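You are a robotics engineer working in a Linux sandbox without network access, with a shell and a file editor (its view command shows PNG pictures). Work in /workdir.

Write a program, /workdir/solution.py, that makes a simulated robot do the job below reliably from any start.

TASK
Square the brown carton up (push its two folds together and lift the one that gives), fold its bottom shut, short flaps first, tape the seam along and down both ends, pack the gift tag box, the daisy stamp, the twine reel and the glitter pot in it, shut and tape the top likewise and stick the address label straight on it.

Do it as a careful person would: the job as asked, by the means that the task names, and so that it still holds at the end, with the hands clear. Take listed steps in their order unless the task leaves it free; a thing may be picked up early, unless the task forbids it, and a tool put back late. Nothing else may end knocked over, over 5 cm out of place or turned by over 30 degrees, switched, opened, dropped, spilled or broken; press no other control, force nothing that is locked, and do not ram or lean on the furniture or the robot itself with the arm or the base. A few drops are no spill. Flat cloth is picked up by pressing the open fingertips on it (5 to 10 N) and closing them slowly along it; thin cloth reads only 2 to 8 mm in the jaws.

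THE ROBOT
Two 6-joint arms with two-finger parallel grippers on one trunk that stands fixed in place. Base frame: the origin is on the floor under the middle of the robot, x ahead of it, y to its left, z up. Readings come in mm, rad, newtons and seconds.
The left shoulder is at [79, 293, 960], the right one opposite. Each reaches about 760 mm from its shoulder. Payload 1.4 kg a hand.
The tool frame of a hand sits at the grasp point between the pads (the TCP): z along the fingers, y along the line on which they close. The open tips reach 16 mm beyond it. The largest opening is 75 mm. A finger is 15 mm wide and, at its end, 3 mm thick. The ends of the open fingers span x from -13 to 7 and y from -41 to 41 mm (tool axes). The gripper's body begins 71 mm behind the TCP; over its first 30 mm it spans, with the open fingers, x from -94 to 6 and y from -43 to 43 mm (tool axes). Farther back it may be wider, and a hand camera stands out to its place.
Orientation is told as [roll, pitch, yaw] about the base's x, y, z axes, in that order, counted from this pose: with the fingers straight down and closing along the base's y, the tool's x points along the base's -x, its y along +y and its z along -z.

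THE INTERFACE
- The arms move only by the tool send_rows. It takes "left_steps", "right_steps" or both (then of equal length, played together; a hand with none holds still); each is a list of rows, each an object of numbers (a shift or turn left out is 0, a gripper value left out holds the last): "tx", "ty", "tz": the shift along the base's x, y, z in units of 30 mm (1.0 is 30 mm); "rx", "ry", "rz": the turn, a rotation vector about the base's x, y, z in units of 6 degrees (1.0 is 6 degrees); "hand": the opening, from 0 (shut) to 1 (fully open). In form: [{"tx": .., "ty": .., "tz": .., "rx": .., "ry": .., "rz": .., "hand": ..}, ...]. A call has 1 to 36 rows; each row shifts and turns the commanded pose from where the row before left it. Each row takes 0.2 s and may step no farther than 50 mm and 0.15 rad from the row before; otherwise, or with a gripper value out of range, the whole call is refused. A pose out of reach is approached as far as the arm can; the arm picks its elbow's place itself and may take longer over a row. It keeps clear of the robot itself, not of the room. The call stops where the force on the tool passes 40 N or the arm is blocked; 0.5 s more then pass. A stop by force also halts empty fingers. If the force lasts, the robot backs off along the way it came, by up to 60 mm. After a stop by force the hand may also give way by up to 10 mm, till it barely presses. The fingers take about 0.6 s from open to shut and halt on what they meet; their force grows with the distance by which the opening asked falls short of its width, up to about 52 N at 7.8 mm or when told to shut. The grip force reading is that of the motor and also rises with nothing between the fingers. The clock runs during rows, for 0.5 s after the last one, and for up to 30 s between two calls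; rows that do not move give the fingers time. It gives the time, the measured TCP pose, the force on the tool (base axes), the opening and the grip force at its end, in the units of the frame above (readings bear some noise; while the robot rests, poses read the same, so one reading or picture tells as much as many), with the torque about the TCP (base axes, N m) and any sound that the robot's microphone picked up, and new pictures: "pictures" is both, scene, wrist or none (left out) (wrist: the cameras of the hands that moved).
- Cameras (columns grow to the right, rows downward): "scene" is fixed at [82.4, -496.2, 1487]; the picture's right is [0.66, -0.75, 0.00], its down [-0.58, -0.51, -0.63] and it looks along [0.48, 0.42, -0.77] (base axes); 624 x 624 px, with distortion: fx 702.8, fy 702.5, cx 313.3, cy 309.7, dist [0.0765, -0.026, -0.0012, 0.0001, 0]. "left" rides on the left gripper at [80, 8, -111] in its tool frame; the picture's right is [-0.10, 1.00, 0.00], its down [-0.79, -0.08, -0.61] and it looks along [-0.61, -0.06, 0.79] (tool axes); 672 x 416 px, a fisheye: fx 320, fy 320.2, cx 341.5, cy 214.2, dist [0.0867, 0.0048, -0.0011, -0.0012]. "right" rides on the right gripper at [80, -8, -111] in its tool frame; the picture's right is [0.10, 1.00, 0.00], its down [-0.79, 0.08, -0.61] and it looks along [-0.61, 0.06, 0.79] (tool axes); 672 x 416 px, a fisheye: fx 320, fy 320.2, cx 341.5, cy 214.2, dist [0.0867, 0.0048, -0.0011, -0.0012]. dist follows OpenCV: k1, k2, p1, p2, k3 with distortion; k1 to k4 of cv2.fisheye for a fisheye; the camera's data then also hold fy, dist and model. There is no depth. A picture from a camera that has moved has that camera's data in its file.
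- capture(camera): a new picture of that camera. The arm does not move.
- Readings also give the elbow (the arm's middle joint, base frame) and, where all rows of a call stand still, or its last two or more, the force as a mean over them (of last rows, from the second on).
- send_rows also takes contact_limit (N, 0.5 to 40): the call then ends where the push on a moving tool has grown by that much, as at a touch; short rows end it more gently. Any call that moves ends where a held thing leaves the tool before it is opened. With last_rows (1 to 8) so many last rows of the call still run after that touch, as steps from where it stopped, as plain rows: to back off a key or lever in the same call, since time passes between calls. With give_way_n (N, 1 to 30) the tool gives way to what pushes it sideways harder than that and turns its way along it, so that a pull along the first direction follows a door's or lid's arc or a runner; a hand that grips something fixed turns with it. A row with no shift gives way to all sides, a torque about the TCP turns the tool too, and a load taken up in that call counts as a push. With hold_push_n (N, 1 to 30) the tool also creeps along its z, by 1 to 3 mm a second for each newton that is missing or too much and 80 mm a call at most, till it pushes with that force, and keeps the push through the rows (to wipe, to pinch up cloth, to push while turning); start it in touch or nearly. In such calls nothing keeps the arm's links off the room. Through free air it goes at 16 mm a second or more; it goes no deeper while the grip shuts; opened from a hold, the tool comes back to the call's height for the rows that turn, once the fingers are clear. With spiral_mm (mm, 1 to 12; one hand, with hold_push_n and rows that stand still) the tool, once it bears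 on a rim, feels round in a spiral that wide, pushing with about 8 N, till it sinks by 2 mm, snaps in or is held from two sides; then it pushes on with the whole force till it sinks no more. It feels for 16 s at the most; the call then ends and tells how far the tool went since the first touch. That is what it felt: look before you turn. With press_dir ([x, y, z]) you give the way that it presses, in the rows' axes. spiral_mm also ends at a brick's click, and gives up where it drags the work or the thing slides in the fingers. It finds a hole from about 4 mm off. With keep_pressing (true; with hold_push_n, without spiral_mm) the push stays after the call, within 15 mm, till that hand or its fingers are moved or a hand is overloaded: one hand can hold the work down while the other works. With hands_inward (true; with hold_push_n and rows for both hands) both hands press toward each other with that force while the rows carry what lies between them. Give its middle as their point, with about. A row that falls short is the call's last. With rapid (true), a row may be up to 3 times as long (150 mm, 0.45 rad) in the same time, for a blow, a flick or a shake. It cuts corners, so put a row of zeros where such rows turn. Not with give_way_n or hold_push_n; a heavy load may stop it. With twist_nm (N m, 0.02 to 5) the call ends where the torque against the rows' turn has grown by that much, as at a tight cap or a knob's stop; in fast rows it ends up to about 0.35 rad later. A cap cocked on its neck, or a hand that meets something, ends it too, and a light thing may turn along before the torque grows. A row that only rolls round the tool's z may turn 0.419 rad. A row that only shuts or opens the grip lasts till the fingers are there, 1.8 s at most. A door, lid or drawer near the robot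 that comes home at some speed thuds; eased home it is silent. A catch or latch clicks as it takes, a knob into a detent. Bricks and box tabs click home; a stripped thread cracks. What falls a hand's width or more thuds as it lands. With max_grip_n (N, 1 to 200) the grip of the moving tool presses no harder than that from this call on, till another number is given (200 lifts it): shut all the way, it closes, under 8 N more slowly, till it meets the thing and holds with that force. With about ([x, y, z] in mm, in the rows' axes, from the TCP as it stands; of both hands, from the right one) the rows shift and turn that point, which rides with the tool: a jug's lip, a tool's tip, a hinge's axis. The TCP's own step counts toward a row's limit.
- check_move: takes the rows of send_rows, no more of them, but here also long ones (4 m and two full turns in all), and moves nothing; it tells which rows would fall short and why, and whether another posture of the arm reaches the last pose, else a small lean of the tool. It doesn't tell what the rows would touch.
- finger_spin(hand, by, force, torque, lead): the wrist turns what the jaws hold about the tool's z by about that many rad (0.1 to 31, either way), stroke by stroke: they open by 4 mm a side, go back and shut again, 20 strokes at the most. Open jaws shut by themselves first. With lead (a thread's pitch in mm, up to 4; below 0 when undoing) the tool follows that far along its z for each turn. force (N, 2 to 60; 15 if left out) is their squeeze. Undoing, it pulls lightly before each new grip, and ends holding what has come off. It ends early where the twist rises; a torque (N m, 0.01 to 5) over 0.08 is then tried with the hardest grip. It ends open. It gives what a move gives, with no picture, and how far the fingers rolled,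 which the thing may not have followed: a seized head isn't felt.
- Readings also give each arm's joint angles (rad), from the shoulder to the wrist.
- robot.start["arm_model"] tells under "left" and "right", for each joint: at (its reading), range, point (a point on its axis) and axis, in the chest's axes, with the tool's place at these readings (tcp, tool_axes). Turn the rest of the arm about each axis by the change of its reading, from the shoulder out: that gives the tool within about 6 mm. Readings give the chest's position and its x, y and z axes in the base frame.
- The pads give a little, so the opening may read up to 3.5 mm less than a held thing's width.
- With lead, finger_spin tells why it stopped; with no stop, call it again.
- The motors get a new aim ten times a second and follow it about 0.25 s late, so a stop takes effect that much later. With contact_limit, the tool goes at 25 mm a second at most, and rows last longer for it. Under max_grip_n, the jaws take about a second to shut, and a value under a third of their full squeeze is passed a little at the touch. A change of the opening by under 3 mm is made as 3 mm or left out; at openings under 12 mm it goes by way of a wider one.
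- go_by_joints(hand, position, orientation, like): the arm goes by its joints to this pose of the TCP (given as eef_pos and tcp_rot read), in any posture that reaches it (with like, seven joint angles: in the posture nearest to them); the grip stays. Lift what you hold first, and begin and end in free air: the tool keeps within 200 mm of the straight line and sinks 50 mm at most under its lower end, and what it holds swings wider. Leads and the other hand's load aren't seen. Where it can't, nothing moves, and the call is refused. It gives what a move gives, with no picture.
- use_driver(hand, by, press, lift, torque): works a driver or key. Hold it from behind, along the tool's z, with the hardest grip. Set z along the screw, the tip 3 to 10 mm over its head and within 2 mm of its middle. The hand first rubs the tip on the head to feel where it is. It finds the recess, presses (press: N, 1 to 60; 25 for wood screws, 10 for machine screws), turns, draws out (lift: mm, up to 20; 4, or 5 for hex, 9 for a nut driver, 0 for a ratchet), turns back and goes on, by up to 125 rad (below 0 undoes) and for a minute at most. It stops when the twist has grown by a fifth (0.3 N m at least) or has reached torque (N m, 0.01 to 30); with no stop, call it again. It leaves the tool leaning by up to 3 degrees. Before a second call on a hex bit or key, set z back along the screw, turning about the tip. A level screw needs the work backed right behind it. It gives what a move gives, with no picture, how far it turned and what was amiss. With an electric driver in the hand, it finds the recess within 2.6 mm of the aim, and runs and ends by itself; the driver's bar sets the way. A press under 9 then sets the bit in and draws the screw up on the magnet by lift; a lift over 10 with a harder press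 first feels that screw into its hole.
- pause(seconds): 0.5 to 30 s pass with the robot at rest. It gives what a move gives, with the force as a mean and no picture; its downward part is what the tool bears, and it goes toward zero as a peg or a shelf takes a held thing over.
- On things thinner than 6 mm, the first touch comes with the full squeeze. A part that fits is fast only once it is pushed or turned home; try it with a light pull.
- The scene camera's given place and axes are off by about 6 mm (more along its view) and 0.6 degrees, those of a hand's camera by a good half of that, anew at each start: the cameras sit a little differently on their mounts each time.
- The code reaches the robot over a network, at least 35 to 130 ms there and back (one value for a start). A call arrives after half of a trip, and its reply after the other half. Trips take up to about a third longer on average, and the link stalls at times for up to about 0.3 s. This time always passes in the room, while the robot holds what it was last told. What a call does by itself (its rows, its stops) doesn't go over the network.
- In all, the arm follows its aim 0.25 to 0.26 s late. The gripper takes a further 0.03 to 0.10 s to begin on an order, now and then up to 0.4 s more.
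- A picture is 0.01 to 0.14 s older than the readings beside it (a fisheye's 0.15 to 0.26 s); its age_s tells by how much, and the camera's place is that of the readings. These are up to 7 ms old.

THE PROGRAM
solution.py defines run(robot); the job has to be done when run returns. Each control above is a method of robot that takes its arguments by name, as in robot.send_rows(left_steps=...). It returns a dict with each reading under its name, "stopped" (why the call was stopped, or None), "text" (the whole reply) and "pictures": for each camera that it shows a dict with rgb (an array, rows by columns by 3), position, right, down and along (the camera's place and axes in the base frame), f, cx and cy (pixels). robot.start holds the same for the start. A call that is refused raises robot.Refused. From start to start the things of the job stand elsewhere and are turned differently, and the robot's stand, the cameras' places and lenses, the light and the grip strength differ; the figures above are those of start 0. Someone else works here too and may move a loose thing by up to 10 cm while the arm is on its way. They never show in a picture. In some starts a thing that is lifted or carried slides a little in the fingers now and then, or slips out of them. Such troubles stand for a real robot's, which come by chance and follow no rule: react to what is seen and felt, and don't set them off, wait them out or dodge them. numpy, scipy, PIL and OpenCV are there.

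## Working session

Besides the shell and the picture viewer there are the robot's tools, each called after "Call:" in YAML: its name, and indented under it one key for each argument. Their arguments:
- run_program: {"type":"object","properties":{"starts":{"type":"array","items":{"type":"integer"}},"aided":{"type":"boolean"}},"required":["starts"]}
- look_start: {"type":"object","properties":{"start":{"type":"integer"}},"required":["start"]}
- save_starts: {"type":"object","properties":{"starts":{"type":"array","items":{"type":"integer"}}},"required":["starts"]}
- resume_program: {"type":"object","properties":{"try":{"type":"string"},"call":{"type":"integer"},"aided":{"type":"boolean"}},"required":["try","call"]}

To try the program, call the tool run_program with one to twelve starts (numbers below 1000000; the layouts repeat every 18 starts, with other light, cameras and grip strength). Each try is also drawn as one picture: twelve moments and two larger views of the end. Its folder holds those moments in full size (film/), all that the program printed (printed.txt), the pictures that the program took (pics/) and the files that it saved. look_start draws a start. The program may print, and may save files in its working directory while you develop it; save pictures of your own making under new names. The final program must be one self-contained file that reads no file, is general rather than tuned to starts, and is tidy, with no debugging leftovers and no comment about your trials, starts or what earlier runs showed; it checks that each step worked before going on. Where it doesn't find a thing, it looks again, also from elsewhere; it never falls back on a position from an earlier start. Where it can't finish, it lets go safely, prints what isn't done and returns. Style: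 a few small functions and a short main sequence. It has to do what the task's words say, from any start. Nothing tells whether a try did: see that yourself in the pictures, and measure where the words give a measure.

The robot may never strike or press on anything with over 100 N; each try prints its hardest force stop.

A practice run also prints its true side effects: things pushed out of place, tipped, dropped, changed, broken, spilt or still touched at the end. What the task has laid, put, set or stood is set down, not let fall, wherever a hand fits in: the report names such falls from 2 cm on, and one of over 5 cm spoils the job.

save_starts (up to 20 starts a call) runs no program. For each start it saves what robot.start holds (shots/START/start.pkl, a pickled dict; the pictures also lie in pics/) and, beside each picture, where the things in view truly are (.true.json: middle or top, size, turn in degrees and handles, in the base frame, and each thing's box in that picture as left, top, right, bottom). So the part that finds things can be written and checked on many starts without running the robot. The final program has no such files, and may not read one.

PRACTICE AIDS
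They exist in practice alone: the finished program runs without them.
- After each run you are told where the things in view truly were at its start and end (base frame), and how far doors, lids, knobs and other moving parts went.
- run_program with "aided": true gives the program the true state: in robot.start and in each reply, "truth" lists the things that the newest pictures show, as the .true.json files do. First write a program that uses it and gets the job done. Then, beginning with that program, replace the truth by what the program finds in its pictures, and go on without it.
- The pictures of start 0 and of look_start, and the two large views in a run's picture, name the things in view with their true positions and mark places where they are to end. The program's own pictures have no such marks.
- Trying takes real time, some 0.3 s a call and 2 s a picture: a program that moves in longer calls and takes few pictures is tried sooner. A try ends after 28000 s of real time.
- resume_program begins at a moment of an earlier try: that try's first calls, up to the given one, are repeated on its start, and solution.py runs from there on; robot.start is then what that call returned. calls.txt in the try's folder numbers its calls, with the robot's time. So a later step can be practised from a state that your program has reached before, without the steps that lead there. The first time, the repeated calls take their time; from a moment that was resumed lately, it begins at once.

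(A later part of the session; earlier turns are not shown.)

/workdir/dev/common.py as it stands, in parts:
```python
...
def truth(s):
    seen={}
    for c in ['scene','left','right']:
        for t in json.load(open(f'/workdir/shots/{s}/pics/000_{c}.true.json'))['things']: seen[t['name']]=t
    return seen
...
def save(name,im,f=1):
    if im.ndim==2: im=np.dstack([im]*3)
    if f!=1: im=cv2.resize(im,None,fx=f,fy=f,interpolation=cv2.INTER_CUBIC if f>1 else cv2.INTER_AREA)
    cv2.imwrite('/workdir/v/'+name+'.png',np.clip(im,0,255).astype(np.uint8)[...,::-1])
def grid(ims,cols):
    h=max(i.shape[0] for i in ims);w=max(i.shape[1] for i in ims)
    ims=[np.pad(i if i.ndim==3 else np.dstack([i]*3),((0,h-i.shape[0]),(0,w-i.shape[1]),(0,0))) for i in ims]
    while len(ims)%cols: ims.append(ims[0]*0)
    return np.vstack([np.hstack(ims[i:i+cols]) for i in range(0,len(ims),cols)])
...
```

```bash
cd /workdir; cat src/e_find.py src/e_cal.py dev/harness.py dev/dry.py dev/d1.py dev/fake.py dev/common.py
```

```text
# ---------------------------------------------------------------- finding things with flat tops

def box(x0, x1, y0, y1):
    return vec([x0, y0], [x1, y0], [x1, y1], [x0, y1])


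def disc(radius, at=(0, 0)):
    return at + radius * turn(Z, np.arange(0, 360, 10))[:, :2, 0]


def coloured(view, hues=(0, 360), saturations=(0, 1), values=(0, 1)):
    mask = np.ones(view.rgb.shape[:2], bool)
    for channel, (low, high) in zip(hsv(view.rgb), (hues, saturations, values)):
        mask &= (channel >= low) & (channel <= high)
    return mask


def match(view, layers, guess, reach, angles, step, rim=8):
    """The pose near a guess in which level outlines, each (mask, height, corners), fit best, and how well: 1 is perfect."""
    size = int((max(np.linalg.norm(corners, axis=1).max() for *_, corners in layers) + rim) / step) + 1
    span = step * np.arange(-size - int(reach / step), size + int(reach / step) + 1)
    charts = [view.rectify(2 * mask.astype(np.float32) - 1, guess @ pose(height * Z), span, span) for mask, height, _ in layers]
    ring = cv2.getStructuringElement(cv2.MORPH_ELLIPSE, (2 * int(rim / step) + 1,) * 2)
    scores = np.zeros((len(angles), *[len(span) - 2 * size] * 2), np.float32)
    for k, angle in enumerate(angles):
        for chart, (*_, corners) in zip(charts, layers):
            shape = np.zeros((2 * size + 1,) * 2, np.uint8)
            cv2.fillPoly(shape, [np.int32(16 * (corners @ turn(Z, angle)[:2, :2].T / step + size))], 255, cv2.LINE_AA, 4)
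            shape = shape.astype(np.float32) / 255
            stamp = 2 * shape - cv2.dilate(shape, ring) - 0.7 * cv2.erode(shape, ring)
            scores[k] += cv2.matchTemplate(chart, stamp / np.abs(stamp).sum(), cv2.TM_CCORR) / len(layers)
    top = np.unravel_index(scores.argmax(), scores.shape)
    nearby = tuple(slice(max(i - 3, 0), i + 4) for i in top)
    k, row, column = np.array(ndimage.center_of_mass(np.maximum(scores[nearby] - scores[top] + 0.02, 0))) + [part.start for part in nearby]
    return guess @ flat_pose(span[size] + step * column, span[size] + step * row, np.interp(k, range(len(angles)), angles), 0), scores[top]


def gun_layers(view):
    blue, orange = coloured(view, (195, 290), (0.1, 1), (0.12, 1)), coloured(view, (12, 45), (0.55, 1), (0.25, 1))
    return [(blue, 27, disc(37, (37, 12))), (blue, 14, box(-153, -20, -28, -4)), (blue | orange, 10, disc(56, (37, 12)))]


def label_layers(view):
    value = hsv(view.rgb)[2]
    return [(cv2.morphologyEx(np.uint8(coloured(view, saturations=(0, 0.3), values=(0.5, 1))), cv2.MORPH_CLOSE, np.ones((7, 7))) > 0, 0, box(-57, 57, -38, 38))]


def tray_layers(view):
    return [(~(tan(view) > 0) & ~(green(view) > 0), 6, box(-90, 90, -90, 90))]


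def flat_layers(view):
    return [(green(view) == 0, 4, vec([-127, 100], [-51, 100], [-51, 105], [51, 105], [51, 100], [127, 100], [127, -250], [51, -250], [51, -255], [-51, -255],
                                      [-51, -250], [-127, -250]) + (0, 75))]


def find_leaflet(view, mat):
    """The frame of the leaflet's lower edge."""
    xs, ys = np.arange(90, 300, 2.0), np.arange(-120, 160, 5.0)
    white = view.rectify(coloured(view, saturations=(0, 0.22), values=(0.4, 1)).astype(np.float32), mat, xs, ys)
    edge = xs[np.argmax(cv2.blur(white, (5, 1)) > 0.7, axis=1)] - 3
    slope, place = stats.siegelslopes(edge, ys)
    return mat @ flat_pose(place, 0, -np.degrees(np.arctan(slope)), 0)


# ---------------------------------------------------------------- the room

TABLE_EDGE = -245


def furnish(rig, gun, label, tray, leaflet):
    """Tells the rig what stands in its way."""
    mat, base = rig.mat, np.eye(4)
    rig.room = {"table": [block(mat, (TABLE_EDGE, -900, -200), (500, 640, 0))],
                "walls": [block(mat, (-1500, 630, -700), (700, 900, 1500)), block(base, (-300, -400, 0), (150, 400, 900)), block(base, (-900, -900, 1380), (1200, 900, 1900))],
                "leaflet": [block(leaflet @ pose(-10 * X, turn(Y, 42)), (0, -230, 0), (150, 230, 360))],
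                "feeder": [block(label, (-34, -62, -75), (88, 62, 1))], "label": [block(label, (-57, -38, -2), (0, 38, 3))],
                "tray": [block(tray, (-92, -92, 0), (92, 92, 14))], "goods": [block(tray, (-72, -72, 0), (72, 72, 40))],
                "rest": [block(mat, (70, 400, 0), (330, 630, 130)), block(mat, (130, -700, 0), (400, -430, 100))], "gun": gun_blocks(gun)}


def free_spot(rig, ideal, heading_at, height, beyond=78):
    """The place for the carton that is free and nearest to an ideal one. It reaches so far beyond its middle."""
    things = [part for name, group in rig.room.items() if name != "table" for part in group]
    outline = vec(*[(x, y, 15) for x in np.linspace(-78, beyond, 6) for y in np.linspace(-108, 108, 7)])
    places = apply(rig.mat, [(x, y, 0) for x in range(-170, 101, 5) for y in range(-150, 201, 5)])
    for place in places[np.argsort(np.linalg.norm(places[:, :2] - ideal, axis=1))]:
        spot = flat_pose(*place[:2], heading_at(place))
        if apply(inv(rig.mat) @ spot, outline)[:, 0].min() > TABLE_EDGE - 5 and distances(apply(spot, outline), things).min() > 25:
            return pose(height * Z) @ spot
    raise Trouble("there is no free place for the carton")


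def survey_poses(rig, arm, mount):
    """Hand poses of varied posture from which the camera sees the bare part of the mat."""
    poses = []
    for tilt, swing, roll, height in ((5, 0, 0, 270), (10, 25, 55, 250), (25, -10, 85, 300), (0, -25, 30, 230),
                                      (30, 0, -10, 330), (5, -25, -55, 250), (20, 15, -85, 290), (0, 25, -30, 230)):
        options = []
        for more in range(0, 50, 5):
            for spot in ((60, 0), (60, 100), (60, -100), (0, 0), (0, 130), (0, -130), (-80, 130), (-80, -130)):
                target = apply(rig.mat, (*spot, 0))
                R = turn(Z, arm.bearing(target)) @ turn(Y, -tilt - more) @ turn(X, swing) @ turn(Z, roll) @ DOWN
                look = R @ mount[:3, :3] @ unit(vec(0, -0.3, 1))
                T = pose(target + look * height / max(-look[2], 0.5) * -1 - R @ mount[:3, 3], R)
                if arm.margin(T) > 0.12 and T[2, 3] > TABLE + 110 and apply(inv(rig.mat), T[:3, 3])[0] < 60 and T[0, 3] > 220:
                    options.append((more + np.hypot(spot[0] - 60, spot[1]) / 8, T))
        if options:
            poses.append(min(options, key=lambda option: option[0])[1])
    return poses


def fit_arm(arm, shots, mat, chart):
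    """Fits the arm's errors to its pictures of the mat. Returns how many of them agree with the fit."""
    shots = [(view, reading) for view, reading in shots if lock_hand_view(view, mat, chart)]

    def misses(x):
        offs = [inv(view.T) @ arm.camera(view, reading, x * SPREAD) for view, reading in shots]
        return np.reshape([np.r_[T[:3, 3] / 0.6, rotvec(T[:3, :3]) / 0.002] for T in offs], (-1, 6))

    x = np.zeros(len(SPREAD))
    for loss in ("soft_l1", "linear"):
        x = least_squares(lambda x: np.r_[misses(x).ravel(), x], x, loss=loss, max_nfev=25).x
        note(np.linalg.norm(misses(x), axis=1))
        shots = [shot for shot, miss in zip(shots, misses(x)) if np.linalg.norm(miss) < 7]
    arm.errors = x * SPREAD
    return len(shots)


def calibrate(rig):
    """Measures the scene camera and both arms against the mat."""
    rig.park(*rig.arms)
    scene = rig.look()
    rig.mat = find_mat(scene)
    if rig.mat is None:
        raise Trouble("the cutting mat was not found")
    rig.scene_camera = scene.T
    chart = mat_map(scene, rig.mat)
    for arm in rig.arms:
        mount = inv(arm.reading) @ rig.look(arm).told
        shots = []
        for T in survey_poses(rig, arm, mount):
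            rig.move({arm: T}, speed=45)
            shots.append((rig.look(arm), arm.reading))
        agree = fit_arm(arm, shots, rig.mat, chart)
        note(arm.side, len(shots), agree, np.degrees(arm.errors[:6]), arm.errors[6:9], arm.errors[12:15])
        if agree < 4:
            raise Trouble(f"the {arm.side} arm could not be measured against the mat")
        rig.park(arm)


# ---- development harness
import pickle, json, os, time, traceback
np.set_printoptions(precision=1, suppress=True, linewidth=200)
import sys, types, base64, io
MOD = sys.modules['job'] = types.ModuleType('job')
for _n, _c in list(globals().items()):
    if isinstance(_c, type) and _c.__module__ == __name__:
        _c.__module__ = 'job'; setattr(MOD, _n, _c)
class Counted:
    def __init__(self, robot, n=0):
        self._r, self.n, self.start, self.Refused, self.last, self.t = robot, n, robot.start, robot.Refused, robot.start, 0
        self.shots = []
    def __getattr__(self, name):
        f = getattr(self._r, name)
        def g(**kw):
            self.n += 1
            r = f(**kw)
            self.last = r; self.t = r.get('t', self.t)
            with open('trace.txt', 'a') as o:
                o.write(f"{self.n} t={self.t} {name} {[(k, len(v) if 'steps' in k else v) for k, v in kw.items()]} stopped={r.get('stopped')} " + ' '.join(f"{s[0].upper()} {r.get(s+'_eef_pos')} F{r.get(s+'_wrist_force')} w{r.get(s+'_gripper_width')}" for s in ('left', 'right') if s+'_steps' in kw) + ' ' + ' | '.join(l for l in r['text'].split('\n') if not any(l.startswith(w) for w in ('t:', 'left_', 'right_', 'chest', 'left joints allow', 'right joints allow', 'taken'))) + '\n')
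            return r
        return g
ROBOT = [None]
def note(*a):
    with open('log.txt', 'a') as o:
        print(f'[{ROBOT[0].n}]', *a, file=o)
def checkpoint(rig, name):
    r, rig.robot = rig.robot, None
    reply, rig.reply = rig.reply, None
    pickle.dump((r.n, rig), open(f'ck_{name}.pkl', 'wb'))
    rig.robot, rig.reply = r, reply
    note('CHECKPOINT', name, 't', r.t)
def begin(robot):
    if not CK:
        ROBOT[0] = Counted(robot)
        return Rig(ROBOT[0])
    n, rig = pickle.loads(base64.b64decode(CK))
    rig.robot = ROBOT[0] = Counted(robot, n)
    rig.take(robot.pause(seconds=0.5)); ROBOT[0].n += 1
    return rig
def things(rig):
    return {t['name'].replace('brown carton ', ''): t for t in rig.robot.last.get('truth', [])}
def snap(rig, name, arm=None):
    v = rig.look(arm)
    k = len([f for f in os.listdir('.') if f.startswith('s_') and f.endswith('.png')])
    cv2.imwrite(f's_{k:02d}_{name}.png', v.rgb[..., ::-1])
    T = things(rig)
    pickle.dump(dict(view=v.__dict__, truth=T, arms={a.side: (a.now(), a.q, a.width) for a in rig.arms}), open(f's_{k:02d}_{name}.pkl', 'wb'))
    c = T.get('brown carton')
    note(name, (c['centre'], c['yaw'], c['tilt']) if c else '', ' '.join(f"{''.join(w[0] for w in n.split()[:2])}{t['now']:.0f}" for n, t in sorted(T.items(), key=lambda i: i[0].split()[1:]) if 'now' in t),
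         '| L', apply(rig.left.now(), TIP), rig.left.force, 'R', apply(rig.right.now(), TIP), rig.right.force)
    return v

def state(rig, name):
    rig.take(rig.robot.pause(seconds=0.5))
    T = things(rig); c = T.get('brown carton')
    note(name, (c['centre'], c['yaw'], c['tilt']) if c else '', ' '.join(f"{''.join(w[0] for w in n.split()[:2])}{t['now']:.1f}" for n, t in sorted(T.items(), key=lambda i: i[0].split()[1:]) if 'now' in t),
         '| L', apply(rig.left.now(), TIP), np.array(rig.reply['left_mean force']), 'R', apply(rig.right.now(), TIP), np.array(rig.reply['right_mean force']))
def wall(rig):
    T = things(rig)
    return T['left wall']['now'] if 'left wall' in T else T['right wall']['now'] if 'right wall' in T else 180 - T['back wall']['now']

def joints_log(rig):
    out=[]
    for a in rig.arms:
        fr=a.frames(a.q); p=fr[-1][:3,3]; F=np.array(rig.reply.get(a.side+'_mean force',a.force)); M=np.array(rig.reply[a.side+'_torque'])
        tau=[(f[:3,:3]@ax)@(np.cross((p-f[:3,3])/1000,F)+M) for f,ax in zip(fr,AXES)]
        out.append((a.side,a.joints(a.aim)[0]-a.q,np.array(tau)))
    with open('joints.pkl','ab') as o: pickle.dump(out,o)

OFFSET=vec(-9,-2,0)
def furnish_dev(rig):
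    m=rig.mat
    rig.room=dict(table=[block(m,(-245,-900,-200),(500,640,0))],wall=[block(m,(-1500,630,-700),(700,900,1500))],
      trunk=[block(np.eye(4),(-300,-400,0),(150,400,900)),block(np.eye(4),(-900,-900,1380),(1200,900,1900))],
      leaflet=[block(m@pose((160,0,0),turn(Y,42)),(0,-230,0),(150,230,360))],
      feeder=[block(flat_pose(596,103,0),(-85,-62,0),(62,62,78))],tray=[block(flat_pose(371,123,0),(-92,-92,0),(92,92,14)),block(flat_pose(371,123,0),(-72,-72,0),(72,72,40))],
      cloth=[block(m,(70,400,0),(330,630,130))],bin=[block(m,(130,-700,0),(400,-430,100))],
      gun=[block(flat_pose(446,-527,0),(-155,-30,0),(-20,0,48)),block(flat_pose(446,-527,0),(-30,-62,0),(155,67,58))])
def upgrade(rig):
    fresh=Arm('left')
    for a in rig.arms:
        for k,v in fresh.__dict__.items(): a.__dict__.setdefault(k,v)
def true_carton(rig):
    """Frame from the truth: x from the back wall to the front wall."""
    T=things(rig); return {k:vec(*T[k]['centre'])+OFFSET for k in ('brown carton','back wall','left wall','right wall') if k in T}

def weigh(rig, arm, n=2):
    T, out = arm.goal, []
    for dz in (20, -20) * n:
        rig.follow({arm: [pose((0, 0, dz)) @ T, T]}, speed=10)
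        rig.take(rig.robot.pause(seconds=1)); out.append(np.r_[rig.reply[arm.side + '_mean force'], np.array(rig.reply[arm.side + '_torque']) * 100])
    return np.mean(out, 0)
def true_gun(rig):
    g = things(rig).get('blue tape gun')
    return g and (g['centre'], g['yaw'], g['tilt'], g.get('handles'))
def aim_camera(rig, arm, target, far=220, things=(), prefer=None):
    mount = inv(arm.reading) @ View(rig.robot.capture(camera=arm.side)['pictures'][arm.side]).told
    look = ORIENTATIONS @ mount[:3, :3] @ unit(vec(0, -0.45, 1))
    Ts = pose(target - look * far - ORIENTATIONS @ mount[:3, 3], ORIENTATIONS)
    marks = rate(arm, Ts[:, None], rig.around(arm, *things), touching=False)
    best = np.argmax(np.where(marks > 3, look @ unit(vec(*prefer)) + marks / 200, -9))
    rig.travel(arm, Ts[best], things)
def truth_front(rig):
    rig.look(); T = things(rig); c = T['brown carton']
    a = wall(rig) if any('wall' in k for k in T) else 90
    return flat_pose(*(vec(*c['centre']) + OFFSET)[:2], c['yaw'] + 90), a - 90
def truth_frame(rig):
    """Sets the standing carton's frame and shear from the truth."""
    F, shear = truth_front(rig)
    z = things(rig)['brown carton']['centre'][2]
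    rig.carton.T, rig.carton.shear = pose((z - TABLE) * Z) @ F @ pose(turn(Z, shear) @ X * 76.75), shear
    note('carton', rig.carton.T[:3, 3], heading(rig.carton.T).round(1), round(shear, 1))
def brief(rig, *more):
    T = things(rig); c = T.get('brown carton')
    note(*([c['centre'], c['yaw'], c['tilt']] if c else []), ' '.join(f"{''.join(w[0] for w in n.split()[:2])}{t['now']:.0f}" for n, t in sorted(T.items(), key=lambda i: i[0].split()[1:]) if 'now' in t and abs(t['now']) > 2 and n not in ('right wall', 'back wall')), *more)
def gunlog(rig, name, g2):
    R = rig.right; G = R.now() @ inv(g2); t = things(rig).get('blue tape gun'); C = inv(rig.carton.T)
    note(name, 'roller', apply(C @ G, ROLLER), 'gun err', t and vec(*t['centre']) + OFFSET - G[:3, 3], t and t['tilt'], 'F', R.force, rig.left.force, 'new', [(n, x['centre'], x.get('size')) for n, x in things(rig).items() if 'tape' in n and 'gun' not in n], rig.reply.get('sound'))
def heard(rig):
    return ''.join(l[6:] for l in rig.reply['text'].split('\n') if l.startswith('heard:'))
def gunlog(rig, name, g2):
    R = rig.right; G = inv(rig.carton.T) @ R.now() @ inv(g2); c = things(rig).get('brown carton')
    note(name, 'roller', apply(G, ROLLER), 'th %.0f' % (np.degrees(np.arctan2(G[2, 0], G[1, 0])) % 360), 'F', R.force, c and (c['centre'], c['yaw'], c['tilt']), heard(rig))
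def roll_to(rig, g2, y, z, th, fy, fz, left=None, speed=6):
    C = rig.carton.T; L, R = rig.arms
    paths = {R: [(C @ gun_on_seam(y, z, th) @ g2, C[:3, :3] @ vec(0, fy, fz))]}
    if left is not None: paths[L] = [(L.goal, C[:3, :3] @ vec(0, -0.6 * fy, -left))]
    s = rig.follow(paths, speed=speed)
    gunlog(rig, f'({y},{z},{th},{fy},{fz}){s or ""}', g2)
def locate_truth(rig, carton):
    rig.look(); T = things(rig); c = T['brown carton']; p = vec(*c['centre']) + OFFSET; old = carton.T
    if abs(old[2, 2]) > 0.7:
        h = heading(old) + wrap(c['yaw'] + 90 - heading(old), 180)
        shear = carton.shear if not any('wall' in k for k in T) else wall(rig) - 90
        if carton.folds['long', 1, -1] > 45 or carton.folds['short', 1, 1] > 45 and abs(shear) > 10: shear = 0
        carton.T = min([flat_pose(*p[:2], h, p[2]) @ pose(turn(Z, shear) @ X * 76.75 * s) for s in (1, -1)], key=lambda F: gap(F, old)[0]); carton.shear = shear
    else:
        h0 = np.degrees(np.arctan2(-old[0, 1], old[1, 1])); h = h0 + wrap(c['yaw'] + 90 - h0, 180)
        carton.T = pose((*p[:2], old[2, 3]), turn(Z, h - h0) @ old[:3, :3])
    note('locate', carton.T[:3, 3], 'h %.1f shear %.1f' % (heading(carton.T), carton.shear), 'moved %.1f %.1f' % gap(old, carton.T), 'tilt', c['tilt'])
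if 'locate' not in globals(): locate = locate_truth
def truth_goods(rig):
    rig.look(); T = things(rig)
    return {n: flat_pose(*(vec(*T[n]['centre']) + OFFSET)[:2], T[n]['yaw'], T[n]['foot_top_z'][0]) for n in GOODS if n in T}
def stage(rig, name):
    """Whether a stage has still to be run; saves a checkpoint before it."""
    done = rig.__dict__.setdefault('done', [])
    if name in done: return False
    checkpoint(rig, name); done.append(name)
    if name == STOP: raise SystemExit
    return True
def things_of(rig, name):
    t = things(rig).get(name)
    return t and (t['centre'], t['yaw'], t['tilt'])
"""Kinematic rehearsal of the job's steps in all layouts."""
from common import *
from fake import Fake
import time,traceback
g=load();globals().update(g)
LAY=pickle.load(open('layouts.pkl','rb'))
def true_layout(s):
    d=dict(LAY[s]);t=truth(s)
    mat=d['mat']
    if s==13: mat=d['mat']=pose((0,0,0))@mat
    off=vec(-10,-2,0)
    def P(n,z,dy=90):
        return flat_pose(*(vec(*t[n]['centre'])+off)[:2],heading(mat)+wrap(t[n]['yaw']+dy-heading(mat),180),z)
    if 'address label' in t: d['label']=P('address label',815)
    else: d['label']=mat@pose((80,310,75))
    if 'picking tray' in t: d['tray']=P('picking tray',740)
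    else: d['tray']=mat@pose((-100,320,0))
    return d
LOG=[];VERB=[False]
def setup(s):
    d=true_layout(s)
    g['note']=(lambda *a:print('     ',*a)) if VERB[0] else (lambda *a:None)
    for n in ('snap','brief','state','checkpoint','locate','gunlog','things_of'): g[n]=lambda *a,**k:None
    g['truth_goods']=lambda rig:{n:np.eye(4) for n in GOODS}
    def best(rig,arm,paths,things,opening,cost=0):
        blocks=[p for gr in rig.room.values() for p in gr]+list(things)
        marks=g['rate'](arm,paths,blocks,opening);merits=np.where(marks>0,100+marks-cost,marks);k=np.argmax(merits)
        best.last[id(paths[k].base) if 0 else merits[k]]=marks[k]
        if VERB[0]:
            print('      best',arm.side,(marks>0).sum(),'/',len(marks),'mark %.1f'%marks[k],'along',(paths[k,1,:3,2]*100).round(),'cam',(paths[k,1,:3,0]*100).round())
            if marks[k]<=0:
                q,m=arm.joints(paths[k])
                if m.min()<0.04: print('        limit at step',m.argmin(),np.degrees(q[m.argmin()]).round())
                else:
                    gaps=np.array([room_left(arm,q,[b],opening,True) for b in blocks]);b,i=np.unravel_index(gaps.argmin(),gaps.shape)
                    c,r=balls(arm,q,opening);ball=(distances(c,[blocks[b]])-r)[i];ball[[0,1,2,3,16,17,18,19]]+=12
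                    print('        step',i,'block',b,blocks[b][1]*2,'ball',ball.argmin(),'of',len(ball),c[i,ball.argmin()].round())
        return merits[k],paths[k]
    best.last={}
    def feasible(arm,merit,path):
        LOG.append('%s%.0f'%(arm.side[0],best.last.get(merit,merit)) + ('!' if merit<=0 else ''));return path
    def route2(arm,goal,blocks,want=14):
        try: return route(arm,goal,blocks,want)
        except Trouble: LOG.append('NOWAY'+arm.side[0]+'!');return [arm.joints(goal)[0]]
    g['best'],g['feasible'],g['route']=best,feasible,route2
    poses={a:pose((270,y,1010),turn(Y,-15)@DOWN) for a,y in (('left',300),('right',-300))}
    f=Fake(g,poses);rig=Rig(f);rig.mat=d['mat']
    furnish(rig,d['gun'],d['label'],d['tray'],d['leaflet'])
    return rig,d,f
def step(name,f,fn,*a,**k):
    LOG.append('|'+name);b=f.bad
    if VERB[0]: print('   ',name)
    r=fn(*a,**k)
    if f.bad>b: LOG.append('OOR!')
    return r
def fmt(T): return '(%.0f,%.0f,%.0f)'%(T[0,3],T[1,3],heading(T))
def main(job):
    ss=[int(x) for x in sys.argv[1].split(',')] if len(sys.argv)>1 and sys.argv[1]!='all' else range(18)
    VERB[0]=len(sys.argv)>2 and sys.argv[2]=='v'
    def one(s):
        LOG.clear();rig,d,f=setup(s);t=time.time()
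        try: job(rig,d,f)
        except Trouble as e: LOG.append('TROUBLE '+str(e))
        print(s,' '.join(LOG),'t%.0f cpu%.0f'%(f.t,time.time()-t),flush=True)
    ss=list(ss)
    if len(ss)>1 and os.fork()==0:
        for s in ss[1::2]: one(s)
        os._exit(0)
    for s in (ss[::2] if len(ss)>1 else ss): one(s)
    if len(ss)>1: os.wait()
from dry import *
def job(rig,d,f):
    rig.flat=flat_pose(*d['flat'][:2,3],heading(d['flat'])); rig.gun_home=d['gun']
    g['find_label']=lambda rig:d['label']
    g['find_goods']=lambda rig:{n:d['tray']@pose((x,y,4),turn(Z,90)) for n,(x,y) in zip(GOODS,((42,38),(-42,-42),(-42,42),(42,-47)))}
    last=os.environ.get('TO','label')
    for name,fn in STEPS[2:]:
        step(name,f,fn,rig)
        if name in ('square','short','flip','pack'): LOG.append(fmt(rig.carton.T))
        if name==last: break
main(job)
"""Runs solution.py against a kinematic stand-in."""
from common import *
import time
def build(path='/workdir/solution.py'):
    g={'__name__':'m'};exec(compile(open(path).read(),path,'exec'),g);return g
class Fake:
    Refused=RuntimeError
    def __init__(s,g,poses):
        s.g=g;s.arms={k:g['Arm'](k) for k in poses};s.T=dict(poses);s.w={k:75. for k in poses};s.t=0;s.start=s.reply();s.bad=0
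    def reply(s):
        g=s.g;r={'t':s.t,'stopped':None,'text':'','truth':[]}
        for k,a in s.arms.items():
            T=s.T[k];q=a.joints(T)[0]
            r[k+'_eef_pos']=T[:3,3];r[k+'_tcp_rot']=g['Rotation'].from_matrix(T[:3,:3]@g['DOWN'].T).as_euler('xyz')
            r[k+'_wrist_force']=r[k+'_mean force']=r[k+'_torque']=np.zeros(3);r[k+'_gripper_width']=s.w[k]
            r[k+'_joint angles']=[a.sign*q[0],q[1],0,q[2]+np.pi/2,q[3],np.pi/2-a.sign*q[4],a.sign*q[5]]
        return r
    def send_rows(s,**kw):
        g=s.g
        for k in s.T:
            worst=1
            for r in kw.get(k+'_steps',[]):
                d=30*np.array([r['tx'],r['ty'],r['tz']]);w=np.radians(6*np.array([r['rx'],r['ry'],r['rz']]))
                assert np.linalg.norm(d)<50 and np.linalg.norm(w)<0.15,('row too long',d,w)
                s.T[k]=g['pose'](s.T[k][:3,3]+d,g['Rotation'].from_rotvec(w).as_matrix()@s.T[k][:3,:3]);s.w[k]=75*r['hand']
                worst=min(worst,s.arms[k].margin(s.T[k]))
            if worst<0: s.bad+=1
        s.t+=0.5+0.2*max(len(v) for k,v in kw.items() if 'steps' in k)
        return s.reply()
    def pause(s,seconds): s.t+=seconds; return s.reply()
    def capture(s,camera): raise SystemExit("capture")
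def prepare(g,quiet=False):
    g['note']=(lambda *a:None) if quiet else lambda *a:print(*a)
    for n in ('snap','brief','state','checkpoint','aim_camera'): g[n]=lambda *a,**k:None
    g['true_gun']=lambda rig:None
    rate=g['rate']
    def why(arm,paths,blocks,opening=None,touching=True):
        marks=rate(arm,paths,blocks,opening,touching)
        if marks.max()<=0 and not quiet:
            q,m=arm.joints(paths);ok=np.nonzero(m.min(1)>0.07)[0]
            print('   reachable',len(ok),'of',len(paths))
            if not len(ok):
                i=m.min(1).argmax();print('   best margin',m[i]*100,np.degrees(q[i,m[i].argmin()]))
            for i in ok[np.argsort(-marks[ok])[:3]]:
                gaps=np.array([g['room_left'](arm,q[i],[b],opening,touching) for b in blocks]);b,k=np.unravel_index(gaps.argmin(),gaps.shape)
                c,r=g['balls'](arm,q[i],opening);ball=(g['distances'](c,[blocks[b]])-r)[k];ball[[0,1,2,3,16,17,18,19]]+=12*touching
                print('   along',paths[i,k,:3,2]*100,'cam',paths[i,k,:3,0]*100,'gaps',gaps.min(0),'block',b,blocks[b][1]*2,'ball',ball.argmin(),c[k,ball.argmin()])
        return marks
    g['rate']=why
    np.set_printoptions(precision=1,suppress=True,linewidth=200)
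if __name__=='__main__':
    g=build();prepare(g)
    n,rig=pickle.loads(g['base64'].b64decode(g['CK']))
    g['truth_frame']=lambda r:None; fr=iter([-88.,-50.,-50]); g['truth_front']=lambda r:(g['flat_pose'](416,-140-60*((a:=next(fr))>-80),0),a)
    t=time.time();f=Fake(g,{a.side:a.reading for a in rig.arms});
    try: g['run'](f)
    except g['Trouble'] as e: print('TROUBLE',e)
    print('robot time',f.t,'cpu',time.time()-t,'bad',f.bad)
import sys,glob,pickle,json,os
sys.path.insert(0,'/workdir')
def load(*parts):
    g={}
    for f in sorted(glob.glob('/workdir/src/*.py')):
        if not parts or os.path.basename(f)[0] in parts:
            exec(compile(open(f).read(),f,'exec'),g)
    return g
import numpy as np,cv2
def start(s): return pickle.load(open(f'/workdir/shots/{s}/start.pkl','rb'))
def truth(s):
    seen={}
    for c in ['scene','left','right']:
        for t in json.load(open(f'/workdir/shots/{s}/pics/000_{c}.true.json'))['things']: seen[t['name']]=t
    return seen
def pic(path):
    d=json.load(open(path[:-4]+'.json')); d['rgb']=cv2.imread(path)[...,::-1].copy(); return d
def save(name,im,f=1):
    if im.ndim==2: im=np.dstack([im]*3)
    if f!=1: im=cv2.resize(im,None,fx=f,fy=f,interpolation=cv2.INTER_CUBIC if f>1 else cv2.INTER_AREA)
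    cv2.imwrite('/workdir/v/'+name+'.png',np.clip(im,0,255).astype(np.uint8)[...,::-1])
def grid(ims,cols):
    h=max(i.shape[0] for i in ims);w=max(i.shape[1] for i in ims)
    ims=[np.pad(i if i.ndim==3 else np.dstack([i]*3),((0,h-i.shape[0]),(0,w-i.shape[1]),(0,0))) for i in ims]
    while len(ims)%cols: ims.append(ims[0]*0)
    return np.vstack([np.hstack(ims[i:i+cols]) for i in range(0,len(ims),cols)])
np.set_printoptions(precision=2,suppress=True,linewidth=160)
def lastrun(): return sorted(glob.glob('/workdir/runs/*'),key=os.path.getmtime)[-1]
def snapview(View,run,k):
    d=lastrun() if run=='last' else '/workdir/runs/'+run
    s=pickle.load(open(sorted(glob.glob(d+'/s_*.pkl'))[k],'rb')); v=View.__new__(View); v.__dict__.update(s['view']); v.info=s; return v
```

```bash
cd /workdir; cat src/d_mat.py; ls runs | tr '\n' ' '; ls runs/*/s_*.pkl | wc -l; for d in runs/0[5-8]*; do echo -n "$(basename $d):$(ls $d/s_*.pkl 2>/dev/null | wc -l) "; done
```

```text
# ---------------------------------------------------------------- the cutting mat as a measuring target

MAT = vec(200, 230)
GRID = 20.0


def hsv(rgb):
    """Hue in degrees, saturation and value from 0 to 1."""
    return cv2.split(cv2.cvtColor(cv2.GaussianBlur(rgb, (3, 3), 0).astype(np.float32) / 255, cv2.COLOR_RGB2HSV))


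def green(view):
    h, s, v = hsv(view.rgb)
    return ((h > 115) & (h < 178) & (s > 0.17) & (v > 0.08)).astype(np.float32)


def largest(mask):
    count, labels, sizes, _ = cv2.connectedComponentsWithStats(mask.astype(np.uint8))
    return labels == 1 + np.argmax(sizes[1:, cv2.CC_STAT_AREA]) if count > 1 else np.zeros(mask.shape, bool)


def grid_marks(view, mat, reach):
    """Where the mat's lines show: points on them, their normals, and the pixels at which they were found."""
    nx, ny = np.round(MAT / GRID - 1, 1)
    xs, ys = GRID * np.arange(-nx, nx + 0.1), GRID * np.arange(-ny, ny + 0.1)
    points = [(x, y + GRID / 2, 0) for x in xs for y in ys[:-1]]
    normals = [X] * len(points)
    points += [(x + GRID / 2, y, 0) for x in xs[:-1] for y in ys]
    normals += [Y] * (len(points) - len(normals))
    points, normals = np.array(points), np.array(normals)
    across = np.arange(-reach - 3, reach + 3.01, 0.5)
    along = np.cross(Z, normals)[:, None, None] * np.linspace(-6, 6, 9)[:, None]
    patch = apply(mat, points[:, None, None] + normals[:, None, None] * across[:, None, None] + along)
    clear = view.sample(green(view), patch).mean((1, 2)) > 0.97
    light = np.log(view.sample(view.rgb.astype(np.float32).sum(2), patch).mean(2) + 1)
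    light = cv2.GaussianBlur(light, (0, 0), 1.2, sigmaY=0.01)
    ridge = light[:, 6:-6] - (light[:, :-12] + light[:, 12:]) / 2
    top = np.clip(ridge.argmax(1), 1, ridge.shape[1] - 2)
    a, b, c = (ridge[np.arange(len(top)), top + k] for k in (-1, 0, 1))
    offset = across[6:-6][top] + 0.25 * (a - c) / np.minimum(a - 2 * b + c, -1e-6)
    found, beside = (view.project(apply(mat, points + normals * (offset[:, None] + k))) for k in (0, GRID))
    good = clear & (b > 0.02) & (b >= a) & (b >= c) & (np.linalg.norm(found - beside, axis=1) > 7)
    return apply(mat, points[good]), normals[good] @ mat[:3, :3].T, found[good]


def line_errors(view, T, points, normals, pixels):
    """Pixel distances of found marks from the lines on which they belong."""
    at = view.project(points, T)
    tangent = unit(view.project(points + np.cross(Z, normals), T) - at + 1e-9)
    return (pixels - at)[:, 0] * tangent[:, 1] - (pixels - at)[:, 1] * tangent[:, 0]


def lock_on_grid(view, mat, reaches=(7, 4, 3)):
    """Moves the view's camera till the grid fits. Returns the marks that fit."""
    for reach in reaches:
        marks = grid_marks(view, mat, reach)
        if len(marks[0]) < 25:
            return None

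        def errors(six):
            return np.r_[line_errors(view, view.T @ nudge(six), *marks), six[:3] / 40, six[3:] * 10]

        fit = least_squares(errors, np.zeros(6), loss="cauchy", f_scale=reach / 6, x_scale=[1, 1, 1, 0.003, 0.003, 0.003])
        view.T = view.T @ nudge(fit.x)
    good = np.abs(fit.fun[:-6]) < 1.0
    return [part[good] for part in marks] if good.sum() >= 25 and good.mean() > 0.7 else None


def find_mat(view):
    """The mat's pose, with x pointing away from the robot. Corrects the view's camera by the grid."""
    xs, ys = np.arange(0, 1100, 2.0), np.arange(-700, 800, 2.0)
    seen = view.rectify(green(view), pose((0, 0, TABLE)), xs, ys) > 0.5
    seen = cv2.morphologyEx(seen.astype(np.uint8), cv2.MORPH_OPEN, np.ones((3, 3)))
    rows, cols = np.nonzero(seen)
    if len(rows) < 3000:
        return None
    points = np.column_stack([xs[cols], ys[rows]])[::3]
    best = 0, None
    for degrees in np.arange(-70, 70, 0.5):
        R = turn(Z, degrees)[:2, :2]
        score, middle = 0, []
        for values, half in zip((points @ R).T, MAT.astype(int)):
            counts = np.bincount((values + 1500).astype(int), minlength=3000).astype(float)
            rise = np.convolve(counts, np.r_[np.ones(6), -2 * np.ones(6)], "same")
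            fall = np.convolve(counts, np.r_[-2 * np.ones(6), np.ones(6)], "same")
            both = rise[:-2 * half] + fall[2 * half:]
            score += both.max()
            middle.append(both.argmax() + half - 1500)
        if score > best[0]:
            best = score, flat_pose(*R @ middle, degrees)
    mat = best[1]
    if not lock_on_grid(view, mat):
        return None
    slip = view.told @ inv(view.T)
    yaw = flat_pose(0, 0, heading(slip), 0)
    moved = np.mean([apply(slip, p) - apply(yaw, p) for p in (mat[:3, 3], view.T[:3, 3])], axis=0)
    back = pose(moved * (1, 1, 0), yaw[:3, :3])
    view.T = back @ view.T
    return back @ mat


def tan(view):
    h, s, v = hsv(view.rgb)
    return ((h > 15) & (h < 55) & (s > 0.24) & (v > 0.2)).astype(np.float32)


def mat_map(view, mat):
    """The table seen from above, 2 mm a pixel: 1 on the bare mat, -1 off it, 0 where unknown."""
    span = np.arange(-500, 500, 2.0)
    chart = view.rectify(green(view) - tan(view), mat, span, span)
    chart[np.abs(span) > MAT[1]] = -1
    chart[:, np.abs(span) > MAT[0]] = -1
    return chart


def catch_grid(view, mat, doubt):
    """Tries tilts, turns and heights of the camera till the mat's lines fall on one lattice, and shifts that onto the grid."""
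    light = np.log(view.rgb.astype(np.float32).sum(2) + 1)
    ridge = cv2.GaussianBlur(light, (0, 0), 0.8) - cv2.GaussianBlur(light, (0, 0), 2.5)
    T = inv(mat) @ view.T
    rows, cols = np.nonzero((ridge > 0.012) & (cv2.erode(green(view), np.ones((11, 11))) > 0))
    if len(rows) < 300:
        return False
    rays = view.rays(np.column_stack([cols, rows])) @ mat[:3, :3]
    rays = rays[-rays[:, 2] > T[2, 3] / 520]
    rays = rays[::len(rays) // 700 + 1].astype(np.float32)
    tilts, best = np.arange(-doubt, doubt + 0.1), (-1,)
    trials = [(turn(Z, yaw), T[2, 3] + lift) for yaw in tilts[::2] for lift in range(-21, 22, 7)]
    spread = np.float32([R[:2, :2] * height * 2 * np.pi / GRID for R, height in trials])
    for R in (turn(X, a) @ turn(Y, b) for a in tilts for b in tilts):
        d = rays @ R.T.astype(np.float32)
        phase = spread @ (d[:, :2] / -d[:, 2:]).T
        waves = np.cos(phase).sum(2) + 1j * np.sin(phase).sum(2)
        k = np.abs(waves).sum(1).argmax()
        if np.abs(waves[k]).sum() > best[0]:
            best = np.abs(waves[k]).sum(), trials[k][0] @ R, trials[k][1], np.angle(waves[k])
    _, R, height, phase = best
    place = T[:2, 3] + wrap(MAT - phase * GRID / (2 * np.pi) - T[:2, 3], GRID)
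    view.T = mat @ pose((*place, height), R @ T[:3, :3])
    return True


def choose_cell(view, mat, chart):
    """Shifts the camera by whole cells to where the mat's outline fits the chart."""
    kind = (green(view) - tan(view))[2::4, 2::4]
    rows, cols = np.nonzero(kind)
    hits = apply(inv(mat), view.at_height(np.column_stack([cols, rows]) * 4 + 2, TABLE))[:, :2]
    shifts = [GRID * vec(i, j) for i in range(-2, 3) for j in range(-2, 3)]
    scores = [ndimage.map_coordinates(chart, ((hits + shift + 500) / 2).T[::-1], order=0) @ kind[rows, cols] for shift in shifts]
    view.T = pose(mat[:3, :2] @ shifts[np.argmax(scores)]) @ view.T


def lock_hand_view(view, mat, chart):
    """Finds a hand camera's true pose from the mat. Returns the marks that fit, or None."""
    if not catch_grid(view, mat, 8):
        return None
    choose_cell(view, mat, chart)
    marks = lock_on_grid(view, mat, (5, 3, 3))
    return marks if marks and len(marks[0]) > 60 and line_errors(view, view.T, *marks).std() < 0.33 else None
002_start1 003_start16 004_start16 004_start5 005_start16 006_start16 007_start16 008_start16 009_start16 010_start16 011_start16 012_start16 013_start16 014_start16 015_start16 016_start16 017_start16 018_start16 019_start16 020_start16 021_start16 022_start16 023_start16 024_start16 025_start16 026_start16 027_start16 028_start16 029_start16 030_start16 031_start16 032_start16 033_start16 034_start16 035_start16 036_start16 037_start16 038_start16 039_start16 040_start16 041_start16 042_start16 043_start16 044_start16 045_start16 046_start16 047_start16 048_start16 049_start16 050_start16 051_start16 052_start16 053_start16 054_start16 055_start16 056_start16 057_start16 058_start16 059_start16 060_start16 061_start16 062_start16 063_start16 064_start16 065_start16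 066_start16 067_start16 068_start16 069_start16 070_start16 071_start16 072_start16 073_start16 074_start16 075_start16 076_start16 077_start16 078_start16 079_start16 080_start16 081_start16 082_start16 083_start16 084_start16 085_start16 086_start16 087_start16 088_start16 342
050_start16:2 051_start16:2 052_start16:0 053_start16:4 054_start16:6 055_start16:2 056_start16:4 057_start16:1 058_start16:6 059_start16:3 060_start16:2 061_start16:0 062_start16:3 063_start16:3 064_start16:3 065_start16:2 066_start16:6 067_start16:1 068_start16:7 069_start16:8 070_start16:7 071_start16:3 072_start16:0 073_start16:3 074_start16:9 075_start16:0 076_start16:0 077_start16:0 078_start16:6 079_start16:1 080_start16:1 081_start16:1 082_start16:16 083_start16:17 084_start16:2 085_start16:5 086_start16:13 087_start16:10 088_start16:14 
```

```bash
cd /workdir; for r in 058 064 065 069 082 083 086 088; do ls runs/${r}_start16/s_*.png | xargs -n1 basename | tr '\n' ' '; echo; done; cat dev/sheet.py; cat dev/t23.py; ls -la --time-style=full-iso runs/083_start16 | head -12; ls -d --full-time runs/08* -l | cut -c30-
```

```text
s_00_pinched.png s_01_over.png s_02_folded.png s_03_folded.png s_04_folded.png s_05_trouble.png 
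s_00_folded.png s_01_folded.png s_02_folded.png 
s_00_folded.png s_01_folded.png 
s_00_wall.png s_01_corner.png s_02_along.png s_03_steady.png s_04_down.png s_05_cut.png s_06_taped.png s_07_end.png 
s_00_tip0.0.png s_01_tip0.0.png s_02_tip10.0.png s_03_tip20.0.png s_04_tip30.0.png s_05_tip40.0.png s_06_tip50.0.png s_07_tip60.0.png s_08_tip70.0.png s_09_tip76.0.png s_10_tip82.0.png s_11_tip87.0.png s_12_tip90.0.png s_13_tip90.0.png s_14_pinched.png s_15_stood.png 
s_00_dragged.png s_01_above.png s_02_down.png s_03_above.png s_04_down.png s_05_above.png s_06_down.png s_07_above.png s_08_down.png s_09_above.png s_10_down.png s_11_above.png s_12_down.png s_13_above.png s_14_down.png s_15_above.png s_16_down.png 
s_00_dragged.png s_01_folded.png s_02_folded.png s_03_bent.png s_04_bent.png s_05_pressed.png s_06_wall.png s_07_corner.png s_08_along.png s_09_steady.png s_10_down.png s_11_cut.png s_12_taped.png 
s_00_over.png s_01_lay0.png s_02_lay1.png s_03_lay2.png s_04_lay3.png s_05_lay4.png s_06_lay5.png s_07_pressed.png s_08_open.png s_09_back10.png s_10_back20.png s_11_back40.png s_12_off.png s_13_off.png 
from common import *
import re
d=sorted(glob.glob('/workdir/runs/*'),key=os.path.getmtime)[-1] if sys.argv[1]=='last' else '/workdir/runs/'+sys.argv[1]
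fs=sorted(glob.glob(d+'/s_*.png'))
sel=sys.argv[2] if len(sys.argv)>2 else ''
if sel: fs=[fs[int(i)] for i in sel.split(',') if int(i)<len(fs)]
crop=[int(x) for x in sys.argv[3].split(',')] if len(sys.argv)>3 else [60,100,540,580]
size=int(sys.argv[4]) if len(sys.argv)>4 else 380
cols=int(sys.argv[5]) if len(sys.argv)>5 else 4
ims=[]
for f in fs:
    im=cv2.imread(f)[...,::-1]
    if im.shape[0]==624: im=im[crop[1]:crop[3],crop[0]:crop[2]]
    im=cv2.resize(im,(size,int(size*im.shape[0]/im.shape[1])),interpolation=cv2.INTER_AREA if size<im.shape[1] else cv2.INTER_CUBIC)
    cv2.putText(im,os.path.basename(f)[2:-4],(3,14),0,.5,(255,255,0),1);ims.append(im)
save('a',grid(ims,cols));print(d)
from fake import *
g=build();prepare(g,True);globals().update({k:v for k,v in g.items() if k[0]!='_'})
n,rig=pickle.loads(base64.b64decode(CK));upgrade(rig);furnish_dev(rig);g['note']=print
carton=rig.carton
for to,rad in((140,62),(145,48),(150,40)):
  angles=np.linspace(0,to,6)
  stages=carton.moved();stages.folds.update({('short',s,1):angles+6 for s in(1,-1)})
  offers={}
  for arm,side in((rig.left,1),(rig.right,-1)):
    frames=carton.flap('short',side,angles);P=[];C=[]
    ends=ORIENTATIONS[ORIENTATIONS[:,2,2]<-0.85]
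    for along in(-40,-20,0,20,40):
      tips=(frames@pose((along,4,rad)))[:,:3,3]
      for lean in(20,35,50):
        P.append(tip_at(tips,turn(frames[0,:3,0],-lean*(1-angles/to))@ends[:,None]));C.append(np.full(len(ends),abs(along)/20))
    offers[arm]=np.concatenate(P),np.concatenate(C)
  t=time.time();m,pl=best_pair(rig,offers,stages.blocks(),0);print(to,rad,time.time()-t,pl and [apply(p[-1],TIP)-carton.T[:3,3] for p in pl.values()])
total 26852
drwxr-xr-x  4 agent agent    4096 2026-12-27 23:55:38.133938996 +0000 .
drwxr-xr-x 90 agent agent    4096 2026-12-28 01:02:29.730130775 +0000 ..
-rw-r--r--  1 agent agent   12392 1970-01-01 00:00:00.000000000 +0000 calls.txt
-rw-r--r--  1 agent agent    7256 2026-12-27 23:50:04.804160848 +0000 ck_pack.pkl
-rw-r--r--  1 agent agent    6980 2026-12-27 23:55:11.945074153 +0000 ck_top.pkl
drwxr-xr-x  2 agent agent    4096 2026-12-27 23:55:38.109938995 +0000 film
-rw-r--r--  1 agent agent 1282665 1970-01-01 00:00:00.000000000 +0000 film.png
-rw-r--r--  1 agent agent    5610 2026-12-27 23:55:11.945074153 +0000 log.txt
drwxr-xr-x  2 agent agent    4096 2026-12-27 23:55:11.928948089 +0000 pics
-rw-r--r--  1 agent agent       0 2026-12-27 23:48:56.641135817 +0000 printed.txt
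-rw-r--r--  1 agent agent 1172418 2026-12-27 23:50:20.525453014 +0000 s_00_dragged.pkl
 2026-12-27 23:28:25.189860931 +0000 runs/080_start16
 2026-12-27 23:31:22.621869413 +0000 runs/081_start16
 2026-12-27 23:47:23.133915332 +0000 runs/082_start16
 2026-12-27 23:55:38.133938996 +0000 runs/083_start16
 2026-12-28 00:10:56.777982913 +0000 runs/084_start16
 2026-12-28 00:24:10.794020872 +0000 runs/085_start16
 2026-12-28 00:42:17.114072804 +0000 runs/086_start16
 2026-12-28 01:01:43.042128543 +0000 runs/087_start16
 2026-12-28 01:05:48.218140264 +0000 runs/088_start16
```

```bash
cd /workdir/dev; cat > t50.py <<'E'
from common import *
ims=[]
for r,k in (('058',0),('058',4),('069',6),('082',13),('082',15),('086',4)):
    im=cv2.imread(sorted(glob.glob(f'/workdir/runs/{r}_start16/s_*.png'))[k])[...,::-1]
    ims.append(cv2.resize(im[140:560,120:540],None,fx=1.25,fy=1.25,interpolation=cv2.INTER_CUBIC))
save('a',grid(ims,3))
print(list(truth(16).keys()))
E
python3 t50.py
```

```text
['brown carton', 'gift tag box', 'brown carton inside', 'daisy stamp', 'twine reel', 'glitter pot', 'address label', 'brown carton left bottom flap', 'brown carton front bottom flap', 'picking tray', 'brown carton left wall', 'brown carton back bottom flap', 'brown carton left top flap', 'brown carton back wall', 'brown carton front top flap', 'brown carton right bottom flap']
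```

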